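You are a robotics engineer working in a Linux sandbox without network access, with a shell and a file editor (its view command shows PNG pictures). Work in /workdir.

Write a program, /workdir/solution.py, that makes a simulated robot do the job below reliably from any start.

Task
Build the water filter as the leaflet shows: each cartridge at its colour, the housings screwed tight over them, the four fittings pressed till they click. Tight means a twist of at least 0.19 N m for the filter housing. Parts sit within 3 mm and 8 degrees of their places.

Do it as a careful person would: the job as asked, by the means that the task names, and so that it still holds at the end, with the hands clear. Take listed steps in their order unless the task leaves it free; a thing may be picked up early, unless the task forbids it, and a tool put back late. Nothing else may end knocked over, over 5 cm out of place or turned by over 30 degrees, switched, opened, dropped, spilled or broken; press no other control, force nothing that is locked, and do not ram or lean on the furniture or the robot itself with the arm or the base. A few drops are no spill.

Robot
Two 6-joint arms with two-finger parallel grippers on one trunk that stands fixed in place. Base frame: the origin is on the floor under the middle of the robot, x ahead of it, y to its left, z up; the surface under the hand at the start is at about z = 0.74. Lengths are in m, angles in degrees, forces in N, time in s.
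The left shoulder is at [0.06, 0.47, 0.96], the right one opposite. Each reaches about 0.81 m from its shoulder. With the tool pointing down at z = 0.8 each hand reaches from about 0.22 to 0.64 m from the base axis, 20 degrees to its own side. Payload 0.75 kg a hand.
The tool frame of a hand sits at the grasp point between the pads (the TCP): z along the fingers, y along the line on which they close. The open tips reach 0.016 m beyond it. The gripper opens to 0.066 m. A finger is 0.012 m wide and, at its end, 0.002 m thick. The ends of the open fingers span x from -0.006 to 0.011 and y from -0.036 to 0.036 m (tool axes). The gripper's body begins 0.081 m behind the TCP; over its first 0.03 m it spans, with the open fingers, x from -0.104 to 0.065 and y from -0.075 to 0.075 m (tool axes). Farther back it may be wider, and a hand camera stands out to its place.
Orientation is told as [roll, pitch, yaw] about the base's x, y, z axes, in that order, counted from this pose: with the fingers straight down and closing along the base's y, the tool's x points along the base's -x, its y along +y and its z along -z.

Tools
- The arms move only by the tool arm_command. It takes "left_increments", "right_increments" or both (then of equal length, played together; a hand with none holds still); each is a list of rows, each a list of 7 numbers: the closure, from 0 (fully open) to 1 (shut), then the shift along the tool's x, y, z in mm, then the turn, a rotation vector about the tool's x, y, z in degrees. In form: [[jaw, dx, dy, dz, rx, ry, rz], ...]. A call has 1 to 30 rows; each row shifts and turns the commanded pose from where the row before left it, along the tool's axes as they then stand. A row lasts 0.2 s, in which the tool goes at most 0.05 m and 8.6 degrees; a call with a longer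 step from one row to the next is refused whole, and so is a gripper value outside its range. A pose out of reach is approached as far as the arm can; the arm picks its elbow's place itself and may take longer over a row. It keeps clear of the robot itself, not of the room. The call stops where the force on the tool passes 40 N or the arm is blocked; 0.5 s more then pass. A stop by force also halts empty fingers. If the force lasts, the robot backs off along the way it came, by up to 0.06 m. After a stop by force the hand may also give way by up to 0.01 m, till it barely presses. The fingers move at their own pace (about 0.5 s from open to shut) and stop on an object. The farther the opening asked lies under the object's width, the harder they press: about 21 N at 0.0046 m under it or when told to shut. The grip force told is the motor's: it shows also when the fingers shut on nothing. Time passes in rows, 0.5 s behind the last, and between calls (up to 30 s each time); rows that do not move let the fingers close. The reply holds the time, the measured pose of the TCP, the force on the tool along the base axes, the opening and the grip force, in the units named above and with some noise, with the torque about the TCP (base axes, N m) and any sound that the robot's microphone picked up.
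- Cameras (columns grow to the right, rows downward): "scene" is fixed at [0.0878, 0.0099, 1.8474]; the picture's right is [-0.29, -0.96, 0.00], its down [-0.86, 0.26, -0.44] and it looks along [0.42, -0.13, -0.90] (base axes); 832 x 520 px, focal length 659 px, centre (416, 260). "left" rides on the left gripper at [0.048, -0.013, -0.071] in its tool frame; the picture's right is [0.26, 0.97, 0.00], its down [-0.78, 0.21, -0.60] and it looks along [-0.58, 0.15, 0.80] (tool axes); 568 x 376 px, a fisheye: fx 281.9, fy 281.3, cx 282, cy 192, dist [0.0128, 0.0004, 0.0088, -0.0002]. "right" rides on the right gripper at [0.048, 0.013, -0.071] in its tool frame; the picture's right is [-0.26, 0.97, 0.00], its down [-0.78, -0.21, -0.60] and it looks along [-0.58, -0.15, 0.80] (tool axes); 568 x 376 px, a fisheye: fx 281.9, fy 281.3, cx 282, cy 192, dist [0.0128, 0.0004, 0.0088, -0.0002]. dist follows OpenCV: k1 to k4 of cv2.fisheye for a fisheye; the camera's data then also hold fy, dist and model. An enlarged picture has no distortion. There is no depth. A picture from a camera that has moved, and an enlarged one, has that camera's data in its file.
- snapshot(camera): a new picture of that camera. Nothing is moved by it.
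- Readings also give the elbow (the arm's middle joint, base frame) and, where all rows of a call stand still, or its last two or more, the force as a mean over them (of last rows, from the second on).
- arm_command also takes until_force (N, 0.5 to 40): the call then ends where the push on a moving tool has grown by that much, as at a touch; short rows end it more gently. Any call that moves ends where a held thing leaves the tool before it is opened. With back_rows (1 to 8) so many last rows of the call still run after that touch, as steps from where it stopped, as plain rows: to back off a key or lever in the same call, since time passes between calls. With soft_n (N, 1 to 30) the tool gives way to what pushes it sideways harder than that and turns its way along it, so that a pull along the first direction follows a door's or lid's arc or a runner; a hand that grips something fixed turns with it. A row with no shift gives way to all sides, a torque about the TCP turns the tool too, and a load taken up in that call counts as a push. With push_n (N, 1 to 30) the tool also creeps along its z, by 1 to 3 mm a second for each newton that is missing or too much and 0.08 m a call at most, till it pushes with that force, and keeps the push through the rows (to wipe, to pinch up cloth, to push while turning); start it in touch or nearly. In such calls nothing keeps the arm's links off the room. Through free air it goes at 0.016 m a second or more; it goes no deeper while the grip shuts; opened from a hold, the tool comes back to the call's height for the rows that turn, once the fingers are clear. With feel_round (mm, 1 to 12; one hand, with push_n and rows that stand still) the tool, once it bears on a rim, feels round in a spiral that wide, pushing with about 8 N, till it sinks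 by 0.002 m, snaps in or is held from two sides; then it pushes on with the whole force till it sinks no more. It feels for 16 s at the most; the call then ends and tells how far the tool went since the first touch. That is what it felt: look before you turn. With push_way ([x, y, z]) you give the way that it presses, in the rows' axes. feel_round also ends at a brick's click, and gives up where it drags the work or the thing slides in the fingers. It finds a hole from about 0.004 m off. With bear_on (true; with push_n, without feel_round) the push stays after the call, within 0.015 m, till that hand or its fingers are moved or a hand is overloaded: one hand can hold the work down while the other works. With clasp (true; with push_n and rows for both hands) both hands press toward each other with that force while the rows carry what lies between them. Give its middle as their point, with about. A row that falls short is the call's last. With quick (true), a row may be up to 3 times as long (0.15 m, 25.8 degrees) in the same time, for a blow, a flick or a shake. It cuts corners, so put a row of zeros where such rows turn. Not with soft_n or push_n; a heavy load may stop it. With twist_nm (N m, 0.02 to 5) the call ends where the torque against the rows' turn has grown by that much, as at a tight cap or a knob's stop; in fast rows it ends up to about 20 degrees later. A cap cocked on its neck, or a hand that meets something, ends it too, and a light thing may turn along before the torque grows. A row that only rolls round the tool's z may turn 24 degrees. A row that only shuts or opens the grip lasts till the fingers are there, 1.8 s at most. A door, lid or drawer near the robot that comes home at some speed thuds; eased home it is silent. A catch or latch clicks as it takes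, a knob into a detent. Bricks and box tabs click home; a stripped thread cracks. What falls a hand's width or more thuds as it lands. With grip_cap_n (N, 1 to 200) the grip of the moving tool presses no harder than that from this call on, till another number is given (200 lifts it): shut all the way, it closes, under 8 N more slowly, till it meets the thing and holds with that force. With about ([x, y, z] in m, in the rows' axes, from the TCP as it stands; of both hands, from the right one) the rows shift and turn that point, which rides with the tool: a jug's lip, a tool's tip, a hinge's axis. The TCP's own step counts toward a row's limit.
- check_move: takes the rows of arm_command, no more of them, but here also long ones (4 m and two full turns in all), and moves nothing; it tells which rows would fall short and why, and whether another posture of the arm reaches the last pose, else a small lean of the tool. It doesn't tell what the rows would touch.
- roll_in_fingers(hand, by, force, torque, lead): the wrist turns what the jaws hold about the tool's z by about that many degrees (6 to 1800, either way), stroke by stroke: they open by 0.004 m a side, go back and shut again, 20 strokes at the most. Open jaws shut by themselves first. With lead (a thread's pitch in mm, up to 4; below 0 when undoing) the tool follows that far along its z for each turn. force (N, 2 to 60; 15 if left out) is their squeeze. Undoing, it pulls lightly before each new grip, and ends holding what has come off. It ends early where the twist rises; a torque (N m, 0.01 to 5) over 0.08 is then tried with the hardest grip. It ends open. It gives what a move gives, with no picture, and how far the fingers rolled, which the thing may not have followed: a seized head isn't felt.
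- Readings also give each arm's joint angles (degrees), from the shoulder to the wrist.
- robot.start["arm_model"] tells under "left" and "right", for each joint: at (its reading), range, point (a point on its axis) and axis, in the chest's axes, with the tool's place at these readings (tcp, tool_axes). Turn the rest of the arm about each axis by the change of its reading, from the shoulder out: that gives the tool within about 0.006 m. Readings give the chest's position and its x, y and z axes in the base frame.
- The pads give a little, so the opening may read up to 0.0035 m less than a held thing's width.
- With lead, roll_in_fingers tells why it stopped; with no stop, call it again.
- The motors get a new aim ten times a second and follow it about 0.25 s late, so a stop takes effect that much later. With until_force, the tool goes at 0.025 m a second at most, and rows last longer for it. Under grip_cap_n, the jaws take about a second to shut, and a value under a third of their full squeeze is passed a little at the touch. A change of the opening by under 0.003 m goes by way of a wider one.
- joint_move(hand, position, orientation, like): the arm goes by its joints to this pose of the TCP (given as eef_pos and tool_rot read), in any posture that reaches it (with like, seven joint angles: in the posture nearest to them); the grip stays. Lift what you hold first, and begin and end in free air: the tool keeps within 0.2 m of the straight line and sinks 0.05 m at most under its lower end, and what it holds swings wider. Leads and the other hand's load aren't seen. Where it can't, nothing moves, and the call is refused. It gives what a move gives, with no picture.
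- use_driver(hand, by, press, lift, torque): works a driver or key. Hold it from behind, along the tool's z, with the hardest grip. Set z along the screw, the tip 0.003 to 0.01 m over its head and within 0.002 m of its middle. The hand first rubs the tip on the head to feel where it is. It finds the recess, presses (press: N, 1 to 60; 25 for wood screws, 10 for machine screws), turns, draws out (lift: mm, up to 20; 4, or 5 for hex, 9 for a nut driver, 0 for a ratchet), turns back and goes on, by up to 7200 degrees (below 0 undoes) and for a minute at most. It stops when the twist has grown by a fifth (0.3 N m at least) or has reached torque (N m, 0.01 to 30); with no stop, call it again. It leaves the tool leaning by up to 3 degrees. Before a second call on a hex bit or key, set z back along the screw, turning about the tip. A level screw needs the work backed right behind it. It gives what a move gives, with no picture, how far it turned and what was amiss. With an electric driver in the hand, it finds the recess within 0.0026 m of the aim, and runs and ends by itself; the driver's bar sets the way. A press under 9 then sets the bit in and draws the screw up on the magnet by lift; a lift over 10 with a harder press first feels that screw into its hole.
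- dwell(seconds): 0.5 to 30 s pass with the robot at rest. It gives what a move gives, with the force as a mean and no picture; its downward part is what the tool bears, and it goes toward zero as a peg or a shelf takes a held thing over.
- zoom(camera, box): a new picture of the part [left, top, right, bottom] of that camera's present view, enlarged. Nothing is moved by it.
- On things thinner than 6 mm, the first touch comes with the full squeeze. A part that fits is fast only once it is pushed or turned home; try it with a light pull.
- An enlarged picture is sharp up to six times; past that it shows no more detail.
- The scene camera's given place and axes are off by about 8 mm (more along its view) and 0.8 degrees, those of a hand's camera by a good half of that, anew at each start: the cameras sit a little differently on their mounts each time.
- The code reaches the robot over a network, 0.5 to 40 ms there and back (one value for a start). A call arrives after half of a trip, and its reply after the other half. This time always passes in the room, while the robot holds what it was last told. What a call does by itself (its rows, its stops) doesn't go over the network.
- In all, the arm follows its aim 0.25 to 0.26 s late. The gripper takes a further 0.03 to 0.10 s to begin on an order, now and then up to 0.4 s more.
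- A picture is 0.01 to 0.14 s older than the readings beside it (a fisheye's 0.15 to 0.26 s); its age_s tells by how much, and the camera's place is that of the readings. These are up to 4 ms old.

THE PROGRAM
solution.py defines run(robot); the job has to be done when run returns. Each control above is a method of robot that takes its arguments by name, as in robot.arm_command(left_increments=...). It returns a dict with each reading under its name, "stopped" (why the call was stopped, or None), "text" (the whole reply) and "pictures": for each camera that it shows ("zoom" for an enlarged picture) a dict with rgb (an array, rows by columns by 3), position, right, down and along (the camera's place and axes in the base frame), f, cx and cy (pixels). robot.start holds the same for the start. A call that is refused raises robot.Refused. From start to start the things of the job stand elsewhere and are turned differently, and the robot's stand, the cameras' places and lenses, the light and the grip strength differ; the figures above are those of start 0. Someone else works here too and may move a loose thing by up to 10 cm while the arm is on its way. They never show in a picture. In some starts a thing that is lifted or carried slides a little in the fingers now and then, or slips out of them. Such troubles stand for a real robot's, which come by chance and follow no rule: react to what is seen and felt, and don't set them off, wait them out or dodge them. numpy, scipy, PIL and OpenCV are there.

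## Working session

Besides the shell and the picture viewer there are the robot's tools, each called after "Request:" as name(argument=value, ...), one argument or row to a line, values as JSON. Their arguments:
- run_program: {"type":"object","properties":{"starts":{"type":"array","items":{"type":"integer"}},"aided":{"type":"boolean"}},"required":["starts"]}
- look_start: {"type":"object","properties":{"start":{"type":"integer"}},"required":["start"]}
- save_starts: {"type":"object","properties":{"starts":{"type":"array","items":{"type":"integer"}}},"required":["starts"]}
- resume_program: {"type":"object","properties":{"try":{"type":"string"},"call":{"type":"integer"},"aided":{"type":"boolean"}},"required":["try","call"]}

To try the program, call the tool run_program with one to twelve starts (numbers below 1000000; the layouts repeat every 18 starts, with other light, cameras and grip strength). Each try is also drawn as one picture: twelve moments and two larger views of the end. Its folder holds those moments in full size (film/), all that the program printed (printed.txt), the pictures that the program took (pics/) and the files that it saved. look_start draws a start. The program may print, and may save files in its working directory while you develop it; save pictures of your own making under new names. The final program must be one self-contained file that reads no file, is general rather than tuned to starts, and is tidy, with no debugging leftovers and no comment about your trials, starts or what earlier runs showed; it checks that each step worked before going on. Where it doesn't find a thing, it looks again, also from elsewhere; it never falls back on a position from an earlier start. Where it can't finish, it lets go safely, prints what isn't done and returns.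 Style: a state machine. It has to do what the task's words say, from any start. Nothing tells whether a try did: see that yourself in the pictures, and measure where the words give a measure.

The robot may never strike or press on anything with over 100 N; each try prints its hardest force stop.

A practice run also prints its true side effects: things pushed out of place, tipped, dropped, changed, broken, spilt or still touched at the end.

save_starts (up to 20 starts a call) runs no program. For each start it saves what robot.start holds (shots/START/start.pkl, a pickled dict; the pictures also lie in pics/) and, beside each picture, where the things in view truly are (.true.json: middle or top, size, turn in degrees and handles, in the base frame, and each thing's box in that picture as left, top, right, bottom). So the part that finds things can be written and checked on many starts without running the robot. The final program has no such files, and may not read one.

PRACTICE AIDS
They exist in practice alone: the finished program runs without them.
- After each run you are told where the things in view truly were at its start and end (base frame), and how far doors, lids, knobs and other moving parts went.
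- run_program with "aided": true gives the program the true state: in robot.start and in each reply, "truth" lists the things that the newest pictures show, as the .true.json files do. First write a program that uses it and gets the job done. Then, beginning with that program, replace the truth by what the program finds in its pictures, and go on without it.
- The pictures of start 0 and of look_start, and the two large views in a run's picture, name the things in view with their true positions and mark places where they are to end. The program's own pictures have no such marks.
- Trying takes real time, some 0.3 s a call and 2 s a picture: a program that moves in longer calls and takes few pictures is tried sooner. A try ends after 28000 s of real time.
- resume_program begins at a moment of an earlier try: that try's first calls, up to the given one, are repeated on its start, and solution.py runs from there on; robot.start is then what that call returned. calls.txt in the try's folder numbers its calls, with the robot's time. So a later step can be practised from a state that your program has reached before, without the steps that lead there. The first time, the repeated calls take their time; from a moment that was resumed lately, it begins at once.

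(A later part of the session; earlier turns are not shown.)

Request:
run_program(
  starts=[0,16,17],
)

```text
start 0: the program ran to its end; ended at 2 s after 7 calls; force stops 0; side effects: none; picture: runs/004_start0/film.png
truly, at the start (base frame, m): filter base middle [0.417, -0.107, 0.778], turned 19.0 degrees; sediment cartridge middle [0.359, 0.043, 0.795], turned -155.0 degrees; carbon cartridge middle [0.497, 0.166, 0.795], turned 13.0 degrees; fine cartridge middle [0.569, 0.124, 0.795], turned 22.0 degrees; filter housing middle [0.45, -0.27, 0.804], turned 97.0 degrees; filter housing middle [0.53, -0.4, 0.804], turned -90.0 degrees; filter housing middle [0.738, -0.334, 0.795], turned 111.0 degrees; vent stopper middle [0.296, 0.081, 0.754], turned -150.0 degrees; tap knob middle [0.528, -0.297, 0.758], turned -172.0 degrees; inlet elbow middle [0.651, 0.129, 0.757], turned -102.0 degrees; spout middle [0.365, -0.357, 0.759], turned 12.0 degrees; folded teal t-shirt middle [0.423, -0.558, 0.771], turned -89.0 degrees; folded teal t-shirt middle [0.416, -0.553, 0.75], turned -91.0 degrees; red long-sleeved top middle [0.55, 0.298, 0.768], its own corners (two of the hem, then the upper outer ends) [[0.563, 0.214, 0.744], [0.519, 0.223, 0.741], [0.477, 0.302, 0.755], [0.548, 0.358, 0.755]], the middle of its top edge [0.469, 0.319, 0.753], 15% lying open; water filter parts board middle [0.48, -0.12, 0.752], turned -90.0 degrees; yellow t-shirt middle [0.643, -0.545, 0.769], its own corners (two of the hem, then the upper outer ends) [[0.692, -0.565, 0.742], [0.626, -0.56, 0.741], [0.558, -0.565, 0.741], [0.709, -0.507, 0.741]], the middle of its top edge [0.589, -0.53, 0.762], 20% lying open
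truly, at the end (base frame, m): filter base middle [0.417, -0.107, 0.778], turned 19.0 degrees; sediment cartridge middle [0.359, 0.043, 0.795], turned -155.0 degrees; carbon cartridge middle [0.497, 0.166, 0.795], turned 13.0 degrees; fine cartridge middle [0.569, 0.124, 0.795], turned 22.0 degrees; filter housing middle [0.45, -0.27, 0.804], turned 97.0 degrees; filter housing middle [0.53, -0.4, 0.804], turned -90.0 degrees; filter housing middle [0.738, -0.334, 0.795], turned 111.0 degrees; vent stopper middle [0.296, 0.081, 0.754], turned -150.0 degrees; tap knob middle [0.528, -0.297, 0.758], turned -172.0 degrees; inlet elbow middle [0.651, 0.129, 0.757], turned -102.0 degrees; spout middle [0.365, -0.357, 0.759], turned 12.0 degrees; folded teal t-shirt middle [0.423, -0.558, 0.771], turned -89.0 degrees; folded teal t-shirt middle [0.416, -0.553, 0.75], turned -91.0 degrees; red long-sleeved top middle [0.55, 0.298, 0.768], its own corners (two of the hem, then the upper outer ends) [[0.563, 0.214, 0.744], [0.519, 0.223, 0.741], [0.477, 0.302, 0.755], [0.548, 0.358, 0.755]], the middle of its top edge [0.469, 0.319, 0.753], 15% lying open; water filter parts board middle [0.48, -0.12, 0.752], turned -90.0 degrees; yellow t-shirt middle [0.643, -0.545, 0.769], its own corners (two of the hem, then the upper outer ends) [[0.692, -0.565, 0.742], [0.626, -0.56, 0.741], [0.558, -0.565, 0.741], [0.709, -0.507, 0.741]], the middle of its top edge [0.589, -0.53, 0.762], 20% lying open
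T0 1797962074.6777709
it found no way there; nothing moved
it found no way there; nothing moved
it found no way there; nothing moved
it found no way there; nothing moved
it found no way there; nothing moved
T1 1797962077.1953104

start 16: the program ran to its end; ended at 2 s after 7 calls; force stops 0; side effects: none; picture: runs/004_start16/film.png
truly, at the start (base frame, m): filter base middle [0.377, -0.227, 0.778], turned 12.0 degrees; sediment cartridge middle [0.374, -0.062, 0.795], turned -23.0 degrees; carbon cartridge middle [0.482, 0.069, 0.795], turned -165.0 degrees; fine cartridge middle [0.545, -0.046, 0.795], turned -45.0 degrees; filter housing middle [0.396, -0.392, 0.804], turned -54.0 degrees; filter housing middle [0.48, -0.45, 0.804], turned -90.0 degrees; filter housing middle [0.576, -0.379, 0.804], turned -32.0 degrees; vent stopper middle [0.438, -0.013, 0.763], turned -135.0 degrees; tap knob middle [0.66, -0.214, 0.749], turned -26.0 degrees; inlet elbow middle [0.586, 0.039, 0.757], turned 134.0 degrees; spout middle [0.312, -0.365, 0.763], turned 94.0 degrees; folded teal t-shirt middle [0.373, -0.608, 0.771], turned -89.0 degrees; red long-sleeved top middle [0.5, 0.248, 0.768], its own corners (two of the hem, then the upper outer ends) [[0.513, 0.164, 0.744], [0.469, 0.173, 0.741], [0.427, 0.252, 0.755], [0.498, 0.308, 0.755]], the middle of its top edge [0.419, 0.269, 0.753], 15% lying open; folded teal t-shirt middle [0.366, -0.603, 0.75], turned -91.0 degrees
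truly, at the end (base frame, m): filter base middle [0.377, -0.227, 0.778], turned 12.0 degrees; sediment cartridge middle [0.374, -0.062, 0.795], turned -23.0 degrees; carbon cartridge middle [0.482, 0.069, 0.795], turned -165.0 degrees; fine cartridge middle [0.545, -0.046, 0.795], turned -45.0 degrees; filter housing middle [0.396, -0.392, 0.804], turned -54.0 degrees; filter housing middle [0.48, -0.45, 0.804], turned -90.0 degrees; filter housing middle [0.576, -0.379, 0.804], turned -32.0 degrees; vent stopper middle [0.438, -0.013, 0.763], turned -135.0 degrees; tap knob middle [0.66, -0.214, 0.749], turned -26.0 degrees; inlet elbow middle [0.586, 0.039, 0.757], turned 134.0 degrees; spout middle [0.312, -0.365, 0.763], turned 94.0 degrees; folded teal t-shirt middle [0.373, -0.608, 0.771], turned -89.0 degrees; red long-sleeved top middle [0.5, 0.248, 0.768], its own corners (two of the hem, then the upper outer ends) [[0.513, 0.164, 0.744], [0.469, 0.173, 0.741], [0.427, 0.252, 0.755], [0.498, 0.308, 0.755]], the middle of its top edge [0.419, 0.269, 0.753], 15% lying open; folded teal t-shirt middle [0.366, -0.603, 0.75], turned -91.0 degrees
T0 1797962074.187805
it found no way there; nothing moved
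it found no way there; nothing moved
it found no way there; nothing moved
it found no way there; nothing moved
it found no way there; nothing moved
T1 1797962076.4670928

start 17: the program ran to its end; ended at 2 s after 7 calls; force stops 0; side effects: none; picture: runs/004_start17/film.png
truly, at the start (base frame, m): filter base middle [0.525, -0.07, 0.778], turned -90.0 degrees; sediment cartridge middle [0.404, 0.085, 0.795], turned 170.0 degrees; carbon cartridge middle [0.528, 0.163, 0.795], turned -101.0 degrees; fine cartridge middle [0.605, 0.101, 0.795], turned -85.0 degrees; filter housing middle [0.47, -0.251, 0.804], turned -120.0 degrees; filter housing middle [0.557, -0.313, 0.804], turned -109.0 degrees; filter housing middle [0.706, -0.196, 0.767], turned -92.0 degrees; vent stopper middle [0.286, -0.095, 0.754], turned 154.0 degrees; tap knob middle [0.317, -0.031, 0.758], turned 58.0 degrees; inlet elbow middle [0.692, 0.15, 0.748], turned 122.0 degrees; spout middle [0.323, -0.144, 0.753], turned 62.0 degrees; water filter parts board middle [0.48, -0.07, 0.752], turned -90.0 degrees; folded teal t-shirt middle [0.423, -0.508, 0.771], turned -89.0 degrees; folded teal t-shirt middle [0.416, -0.503, 0.75], turned -91.0 degrees; yellow t-shirt middle [0.643, -0.495, 0.769], its own corners (two of the hem, then the upper outer ends) [[0.692, -0.515, 0.742], [0.626, -0.51, 0.741], [0.558, -0.515, 0.741], [0.709, -0.457, 0.741]], the middle of its top edge [0.589, -0.48, 0.762], 20% lying open; red long-sleeved top middle [0.55, 0.348, 0.768], its own corners (two of the hem, then the upper outer ends) [[0.563, 0.264, 0.744], [0.519, 0.273, 0.741], [0.477, 0.352, 0.755], [0.548, 0.408, 0.755]], the middle of its top edge [0.469, 0.369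, 0.753], 15% lying open
truly, at the end (base frame, m): filter base middle [0.525, -0.07, 0.778], turned -90.0 degrees; sediment cartridge middle [0.404, 0.085, 0.795], turned 170.0 degrees; carbon cartridge middle [0.528, 0.163, 0.795], turned -101.0 degrees; fine cartridge middle [0.605, 0.101, 0.795], turned -85.0 degrees; filter housing middle [0.47, -0.251, 0.804], turned -120.0 degrees; filter housing middle [0.557, -0.313, 0.804], turned -109.0 degrees; filter housing middle [0.706, -0.196, 0.767], turned -92.0 degrees; vent stopper middle [0.286, -0.095, 0.754], turned 154.0 degrees; tap knob middle [0.317, -0.031, 0.758], turned 58.0 degrees; inlet elbow middle [0.692, 0.15, 0.748], turned 122.0 degrees; spout middle [0.323, -0.144, 0.753], turned 62.0 degrees; water filter parts board middle [0.48, -0.07, 0.752], turned -90.0 degrees; folded teal t-shirt middle [0.423, -0.508, 0.771], turned -89.0 degrees; folded teal t-shirt middle [0.416, -0.503, 0.75], turned -91.0 degrees; yellow t-shirt middle [0.643, -0.495, 0.769], its own corners (two of the hem, then the upper outer ends) [[0.692, -0.515, 0.742], [0.626, -0.51, 0.741], [0.558, -0.515, 0.741], [0.709, -0.457, 0.741]], the middle of its top edge [0.589, -0.48, 0.762], 20% lying open; red long-sleeved top middle [0.55, 0.348, 0.768], its own corners (two of the hem, then the upper outer ends) [[0.563, 0.264, 0.744], [0.519, 0.273, 0.741], [0.477, 0.352, 0.755], [0.548, 0.408, 0.755]], the middle of its top edge [0.469, 0.369, 0.753], 15% lying open
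T0 1797962074.187685
it found no way there; nothing moved
it found no way there; nothing moved
it found no way there; nothing moved
it found no way there; nothing moved
it found no way there; nothing moved
T1 1797962076.5316947
```

```bash
cd /workdir; ls runs; for d in $(ls -d runs/* | tail -3); do grep T $d/printed.txt; done
```

```text
002_start0
003_start0
004_start0
004_start16
004_start17
T0 1797962074.6777709
T1 1797962077.1953104
T0 1797962074.187805
T1 1797962076.4670928
T0 1797962074.187685
T1 1797962076.5316947
```

```bash
cd /workdir; mkdir -p dev; cat > dev/kin.py <<'E'
import numpy as np
from scipy.spatial.transform import Rotation as Rot
D=np.pi/180
R0=np.diag([-1.,1,-1])
M0=np.array([[0,0,1.],[0,1,0],[-1,0,0]])
SH={'left':np.array([0.06,0.47,0.96]),'right':np.array([0.06,-0.47,0.96])}
L1=np.hypot(0.05955,0.3); A1=np.arctan2(0.05955,0.3); L2=0.3; L3=0.2
LO=np.array([-175,-104,2,-175,-105,-175])*D; HI=np.array([175,70,178,175,126,175])*D
def rx(a): c,s=np.cos(a),np.sin(a); return np.array([[1,0,0],[0,c,-s],[0,s,c]])
def ry(a): c,s=np.cos(a),np.sin(a); return np.array([[c,0,s],[0,1,0],[-s,0,c]])
def rz(a): c,s=np.cos(a),np.sin(a); return np.array([[c,-s,0],[s,c,0],[0,0,1]])
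def T(R=np.eye(3),p=(0,0,0)):
    m=np.eye(4); m[:3,:3]=R; m[:3,3]=p; return m
def inv(m): return T(m[:3,:3].T,-m[:3,:3].T@m[:3,3])
def rv(R): return Rot.from_matrix(R).as_rotvec()
def ex(v): return Rot.from_rotvec(v).as_matrix()
def fk(h,q):
    A=rz(q[0]); e=SH[h]+A@ry(q[1]+A1)@[0,0,L1]
    B=A@ry(q[1]+q[2]-np.pi/2); w=e+B[:,0]*L2
    R=B@rx(q[3])@ry(q[4])@rx(q[5])@M0
    return T(R,w+R[:,2]*L3)
def ik(h,m,near=None):
    R=m[:3,:3]; w=m[:3,3]-R[:,2]*L3-SH[h]
    a=np.arctan2(w[1],w[0]); r=np.hypot(w[0],w[1]); d=np.hypot(r,w[2])
    if d>L1+L2-1e-4: return None
    up=np.arctan2(w[2],r)+np.arccos((L1*L1+d*d-L2*L2)/(2*L1*d))
    q1=np.pi/2-up-A1
    pitch=np.arctan2(L1*np.sin(up)-w[2],r-L1*np.cos(up))
    W=(rz(a)@ry(pitch)).T@R@M0.T
    b=np.arccos(np.clip(W[0,0],-1,1))
    s=[np.array([a,q1,pitch+np.pi/2-q1,np.arctan2(k*W[1,0],-k*W[2,0]),k*b,np.arctan2(k*W[0,1],k*W[0,2])]) for k in (1,-1)]
    if near is None: return s[0]
    return min(s,key=lambda q:np.abs(q-near).sum())
def pose(r,h): return T(Rot.from_euler('xyz',r[h+'_tool_rot'],degrees=True).as_matrix()@R0,r[h+'_eef_pos'])
def joints(r,h):
    q=np.array(r[h+'_joint angles'])[[0,1,3,4,5,6]]*D
    return q*([-1,1,1,-1,1,-1] if h=='left' else 1)
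def tool(yaw,lean=0,roll=0):
    return rz(yaw*D)@ry(-lean*D)@R0@rz(roll*D)
def proj(c,p):
    d=np.array(p)-c['position']; return np.stack([d@c['right'],d@c['down']],-1)/(d@c['along'])[...,None]*c['f']+[c['cx'],c['cy']]
class Arm:
    def __init__(s,robot,h):
        s.rb=robot; s.h=h; s.r=robot.start; s.cmd=pose(s.r,h); s.jaw=0
    @property
    def P(s): return pose(s.r,s.h)
    @property
    def q(s): return joints(s.r,s.h)
    def play(s,path,**k):
        rows=[]
        for m in path:
            d=inv(s.cmd)@m; s.cmd=m
            rows.append([s.jaw,*(d[:3,3]*1000).tolist(),*(rv(d[:3,:3])/D).tolist()])
        for i in range(0,len(rows),30):
            s.r=s.rb.arm_command(**{s.h+'_increments':rows[i:i+30]},**k)
            if s.r['stopped']: print('STOP',s.r['stopped'])
        return s.r
    def line(s,m,step=0.035,turn=8,**k):
        a=s.cmd; w=rv(a[:3,:3].T@m[:3,:3]); d=m[:3,3]-a[:3,3]
        n=int(max(np.linalg.norm(d)/step,np.linalg.norm(w)/D/turn))+1
        return s.play([T(a[:3,:3]@ex(w*t),a[:3,3]+d*t) for t in np.arange(1,n+1)/n],**k)
    def go(s,m,**k):
        a=ik(s.h,s.cmd,s.q); b=ik(s.h,m,a)
        assert b is not None
        ps=[fk(s.h,a+(b-a)*t) for t in np.linspace(0,1,200)]
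        path=[]; last=ps[0]
        for p in ps[1:]:
            d=inv(last)@p
            if np.linalg.norm(d[:3,3])>0.04 or np.linalg.norm(rv(d[:3,:3]))>7*D: path.append(p); last=p
        return s.play(path+[m],**k)
    def grip(s,j,**k):
        s.jaw=j; return s.play([s.cmd],**k)
E
python3 - <<'E'
import sys; sys.path.insert(0,'dev')
from kin import *
import pickle
for s in (0,5,9,13):
  r=pickle.load(open(f'shots/{s}/start.pkl','rb'))
  for h in ('left','right'):
    q=joints(r,h); P=pose(r,h); F=fk(h,q)
    print(np.round((F-P)[:3,3]*1000,1), np.round(rv(F[:3,:3].T@P[:3,:3])/D,2), np.round((ik(h,P,q)-q)/D,2))
    c=r['pictures'][h]; C=T(np.c_[c['right'],c['down'],c['along']],c['position']); print(np.round((inv(P)@C)[:3].ravel(),4))
E
cat > solution.py <<'E'
import sys; sys.path.insert(0,'/workdir/dev')
from kin import *
import pickle,time
def run(robot):
    A=Arm(robot,'right')
    sc=robot.start['pictures']['scene']
    P=np.array([0.55,-0.12,1.15])
    v=P-np.array([0.06,0.02,0])-sc['position']; v/=np.linalg.norm(v)
    z=np.array([0.1,0.9,0]); z-=v*(z@v); z/=np.linalg.norm(z)
    out=[]
    A.line(T(p=[0,0,0.08])@A.cmd)
    for jaw,rolls in ((0,(0,-45,-90,-180)),(1,(-180,-90,0))):
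      A.grip(jaw)
      for roll in rolls:
        R=np.c_[v,np.cross(z,v),z]@rz(roll*D)
        r=A.go(T(R,P))
        u=proj(sc,P-0.1*z)
        q=robot.zoom(camera='scene',box=[u[0]-160,u[1]-130,u[0]+160,u[1]+130])
        out.append((r,q['pictures']['zoom']))
        print(r['right_eef_pos'],r['right_tool_rot'],r['right_joint angles'])
    pickle.dump(out,open('grip.pkl','wb'))
E
```

```text
[-0.2  0.3 -0.1] [ 0.02 -0.05 -0.01] [-0.04 -0.01  0.   -0.04 -0.03 -0.04]
[ 0.2562 -0.7771 -0.5749  0.0484  0.9667  0.2047  0.1541 -0.0124 -0.002
 -0.5952  0.8035 -0.0718]
[-0.1  0.6 -0.3] [ 0.06 -0.05  0.1 ] [-0.05 -0.04 -0.01 -0.07  0.01  0.05]
[-0.2568 -0.7759 -0.5762  0.0482  0.9665 -0.207  -0.1521  0.0128 -0.0013
 -0.5959  0.803  -0.0707]
[-0.2  0.  -0.7] [ 0.05 -0.07 -0.11] [ 0.01 -0.02 -0.12  0.02  0.05 -0.09]
[ 2.548e-01 -7.767e-01 -5.761e-01  4.810e-02  9.670e-01  2.046e-01
  1.520e-01 -1.240e-02 -2.000e-04 -5.958e-01  8.031e-01 -7.140e-02]
[0.1 0.1 0. ] [-0.02  0.01 -0.  ] [-0.02 -0.02  0.03  0.02  0.   -0.02]
[-0.2573 -0.7765 -0.5753  0.0481  0.9663 -0.2059 -0.1545  0.0127  0.0015
 -0.5956  0.8033 -0.0707]
[-0.6 -0.1  0. ] [-0.02 -0.03 -0.04] [ 0.05  0.27 -0.53  0.04  0.26  0.02]
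[ 2.579e-01 -7.754e-01 -5.764e-01  4.790e-02  9.662e-01  2.071e-01
  1.538e-01 -1.280e-02  1.000e-04 -5.965e-01  8.025e-01 -7.140e-02]
[ 0.1 -0.1 -0.2] [-0.01 -0.06  0.1 ] [ 0.02 -0.05  0.02 -0.01 -0.03  0.12]
[-2.539e-01 -7.766e-01 -5.766e-01  4.790e-02  9.672e-01 -2.037e-01
 -1.516e-01  1.260e-02  3.000e-04 -5.961e-01  8.028e-01 -7.060e-02]
[-0.4 -0.1 -0.4] [ 0.05 -0.07 -0.01] [ 0.03 -0.02 -0.05  0.04 -0.01  0.02]
[ 2.561e-01 -7.751e-01 -5.776e-01  4.810e-02  9.667e-01  2.052e-01
  1.530e-01 -1.300e-02 -1.000e-04 -5.975e-01  8.018e-01 -7.140e-02]
[ 0.4  0.  -0.3] [0.01 0.02 0.1 ] [ 0.03 -0.05  0.01  0.01  0.07  0.12]
[-2.555e-01 -7.753e-01 -5.775e-01  4.560e-02  9.668e-01 -2.052e-01
 -1.524e-01  1.170e-02 -3.000e-04 -5.973e-01  8.020e-01 -6.770e-02]
```

Request:
run_program(
  starts=[0],
)

```text
start 0: the program ran to its end; ended at 34 s after 19 calls; force stops 0; side effects: none; picture: runs/005_start0/film.png
truly, at the start (base frame, m): filter base middle [0.417, -0.107, 0.778], turned 19.0 degrees; sediment cartridge middle [0.359, 0.043, 0.795], turned -155.0 degrees; carbon cartridge middle [0.497, 0.166, 0.795], turned 13.0 degrees; fine cartridge middle [0.569, 0.124, 0.795], turned 22.0 degrees; filter housing middle [0.45, -0.27, 0.804], turned 97.0 degrees; filter housing middle [0.53, -0.4, 0.804], turned -90.0 degrees; filter housing middle [0.738, -0.334, 0.795], turned 111.0 degrees; vent stopper middle [0.296, 0.081, 0.754], turned -150.0 degrees; tap knob middle [0.528, -0.297, 0.758], turned -172.0 degrees; inlet elbow middle [0.651, 0.129, 0.757], turned -102.0 degrees; spout middle [0.365, -0.357, 0.759], turned 12.0 degrees; folded teal t-shirt middle [0.423, -0.558, 0.771], turned -89.0 degrees; folded teal t-shirt middle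 [0.416, -0.553, 0.75], turned -91.0 degrees; red long-sleeved top middle [0.55, 0.298, 0.768], its own corners (two of the hem, then the upper outer ends) [[0.563, 0.214, 0.744], [0.519, 0.223, 0.741], [0.477, 0.302, 0.755], [0.548, 0.358, 0.755]], the middle of its top edge [0.469, 0.319, 0.753], 15% lying open; water filter parts board middle [0.48, -0.12, 0.752], turned -90.0 degrees; yellow t-shirt middle [0.643, -0.545, 0.769], its own corners (two of the hem, then the upper outer ends) [[0.692, -0.565, 0.742], [0.626, -0.56, 0.741], [0.558, -0.565, 0.741], [0.709, -0.507, 0.741]], the middle of its top edge [0.589, -0.53, 0.762], 20% lying open
truly, at the end (base frame, m): filter base middle [0.417, -0.107, 0.778], turned 19.0 degrees; sediment cartridge middle [0.359, 0.043, 0.795], turned -155.0 degrees; carbon cartridge middle [0.497, 0.166, 0.795], turned 13.0 degrees; fine cartridge middle [0.569, 0.124, 0.795], turned 22.0 degrees; filter housing middle [0.45, -0.27, 0.804], turned 97.0 degrees; filter housing middle [0.53, -0.4, 0.804], turned -90.0 degrees; filter housing middle [0.738, -0.334, 0.795], turned 111.0 degrees; vent stopper middle [0.296, 0.081, 0.754], turned -150.0 degrees; tap knob middle [0.528, -0.297, 0.758], turned -172.0 degrees; inlet elbow middle [0.651, 0.129, 0.757], turned -102.0 degrees; spout middle [0.365, -0.357, 0.759], turned 12.0 degrees; red long-sleeved top middle [0.55, 0.298, 0.768], its own corners (two of the hem, then the upper outer ends) [[0.563, 0.214, 0.744], [0.519, 0.223, 0.741], [0.477, 0.302, 0.755], [0.548, 0.358, 0.755]], the middle of its top edge [0.469, 0.319, 0.753], 15% lying open; water filter parts board middle [0.48, -0.12, 0.752], turned -90.0 degrees
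[0.5479, -0.1208, 1.1504] [-76.9, -58.3, 158.8] [18.8, 24.9, 0.0, 71.4, 85.6, 60.7, -124.5]
[0.5489, -0.1201, 1.1503] [-83.3, -14.0, 168.3] [18.8, 25.2, 0.0, 71.1, 86.0, 60.7, -169.6]
[0.5494, -0.1196, 1.1501] [-82.3, 31.4, 174.0] [18.8, 25.4, 0.0, 70.8, 86.0, 60.7, 144.8]
[0.55, -0.1195, 1.1502] [77.6, 58.3, -20.7] [18.8, 25.4, 0.0, 70.8, 86.1, 60.7, 55.3]
[0.5501, -0.1195, 1.1501] [77.8, 57.9, -20.5] [18.8, 25.5, 0.0, 70.8, 86.1, 60.7, 54.8]
[0.55, -0.1195, 1.1495] [-82.2, 31.4, 174.1] [18.8, 25.5, 0.0, 70.7, 85.9, 60.7, 144.8]
[0.5504, -0.1194, 1.1496] [-77.5, -58.4, 159.3] [18.8, 25.6, 0.0, 70.6, 86.0, 60.7, -124.5]
```

```bash
cd /workdir; python3 - <<'E'
import sys; sys.path.insert(0,'dev')
from kin import *
import pickle,cv2
o=pickle.load(open('runs/005_start0/grip.pkl','rb'))
ims=[]
for k in (0,2,3,5):
    r,c=o[k]; P=pose(r,'right')
    im=(255*(c['rgb']/255.)**0.55).astype(np.uint8).copy()
    ax=1 if k in (0,3,4,6) else 0
    for z in np.arange(0,-0.221,-0.02):
        for u in np.arange(-0.12,0.121,0.02):
            p=np.zeros(3);p[2]=z;p[ax]=u
            x=proj(c,P[:3,:3]@p+P[:3,3]); cv2.circle(im,tuple(np.int32(x)),2,(255,0,0) if u>1e-6 else (0,255,0) if abs(u)<1e-6 else (0,0,255),-1)
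    ims.append(im)
cv2.imwrite('pics/a.png',np.vstack([np.hstack(ims[:2]),np.hstack(ims[2:])])[...,::-1])
E
```

```text
(no output)
```

View /workdir/pics/a.png

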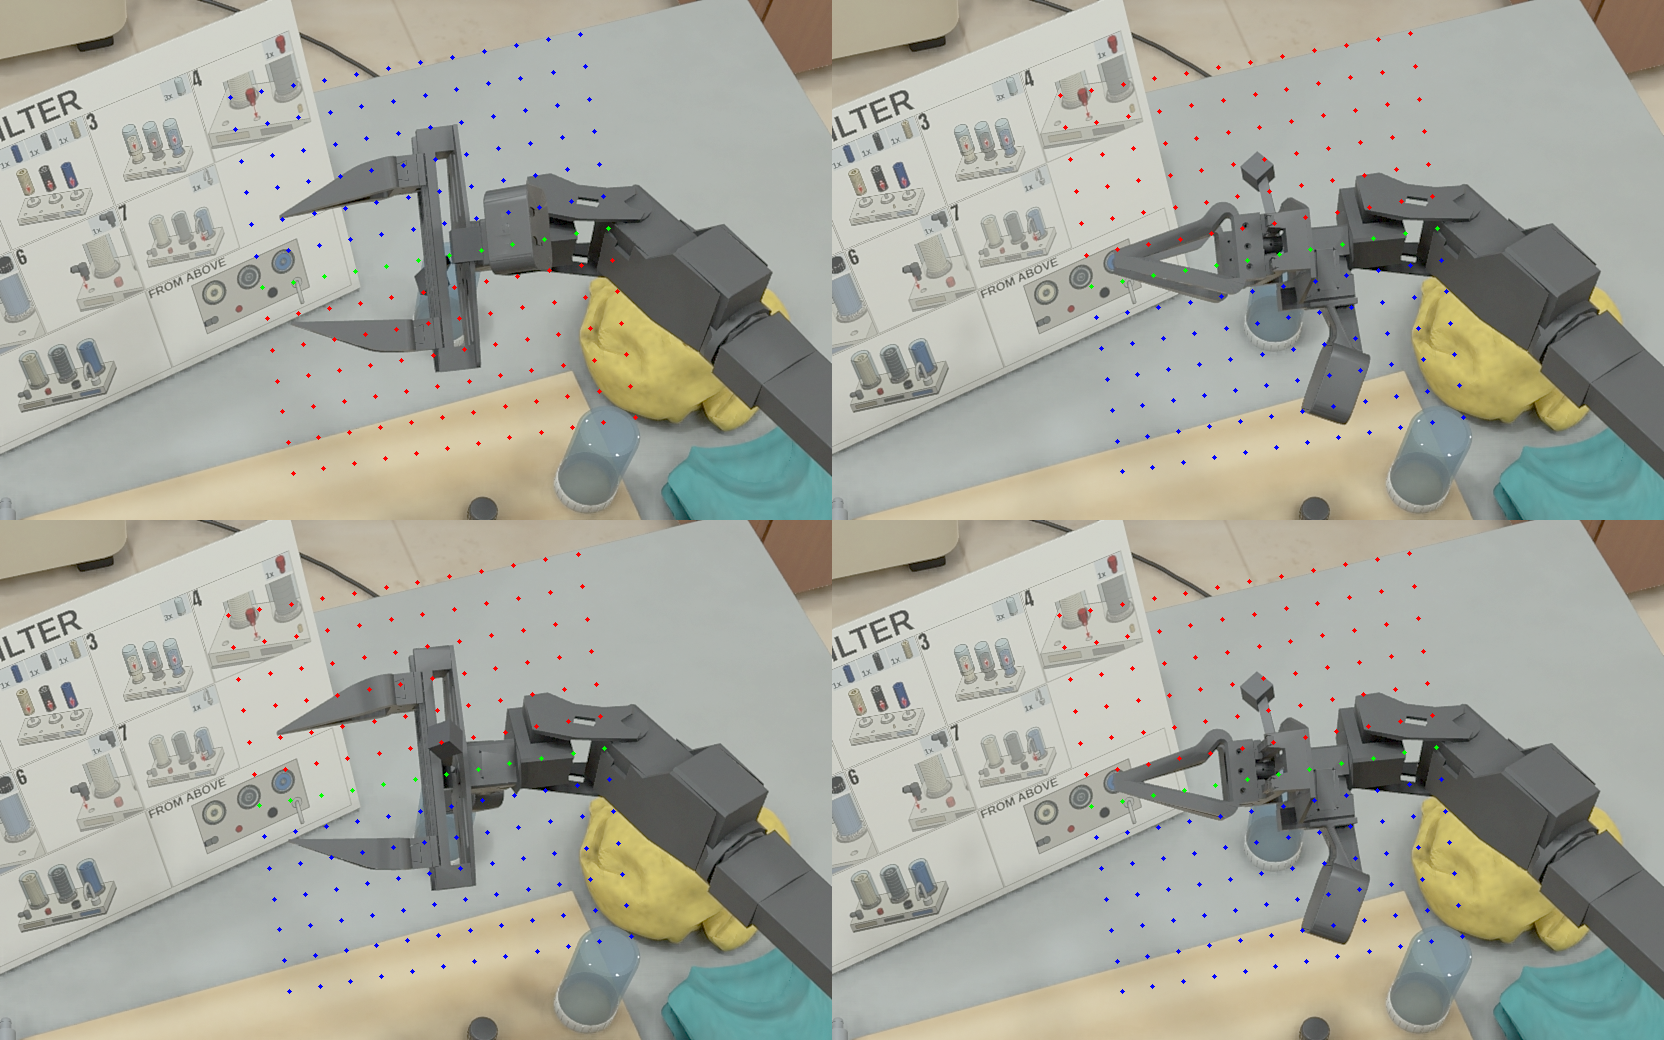

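```bash
cd /workdir
cat > solution.py <<'E'
import sys; sys.path.insert(0,'/workdir/dev')
from kin import *
import pickle,time,cv2
def pack(c):
    c=dict(c); c['rgb']=cv2.imencode('.png',c['rgb'])[1]; return c
def run(robot):
    arms={h:Arm(robot,h) for h in ('left','right')}
    for h,s in (('left',1),('right',-1)):
        A=arms[h]
        A.line(T(p=[0,0,max(0,1.06-A.cmd[2,3])])@A.cmd)
        A.go(T(tool(s*70),SH[h]+[0.28*np.cos(70*D),s*0.28*np.sin(70*D),0.1]))
    r=robot.snapshot(camera='scene'); sc=r['pictures']['scene']
    out={'scene':pack(sc),'truth':r['truth'],'zooms':[],'tiles':[]}
    for t in r['truth']:
        if 'size' in t and any(w in t['name'] for w in ['filter','cartridge','stopper','knob','elbow','spout']) and 'board' not in t['name']:
            u=proj(sc,t['centre']); k=max(43,0.55*np.linalg.norm(t['size'])*sc['f']/np.linalg.norm(t['centre']-sc['position']))
            b=[max(0,u[0]-k),max(0,u[1]-k),min(832,u[0]+k),min(520,u[1]+k)]
            out['zooms'].append((t,pack(robot.zoom(camera='scene',box=b)['pictures']['zoom'])))
    for x in (0,416):
        for y in (0,260):
            out['tiles'].append(pack(robot.zoom(camera='scene',box=[x,y,x+416,y+260])['pictures']['zoom']))
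    out['fingers']=[]
    for jaw in (0,0.5,1):
        for h in arms:
            r=arms[h].grip(jaw)
            out['fingers'].append((h,r[h+'_finger_gap'],pose(r,h),pack(robot.zoom(camera=h,box=[130,60,438,330])['pictures']['zoom'])))
    pickle.dump(out,open('data.pkl','wb'))
E
```

```text
(no output)
```

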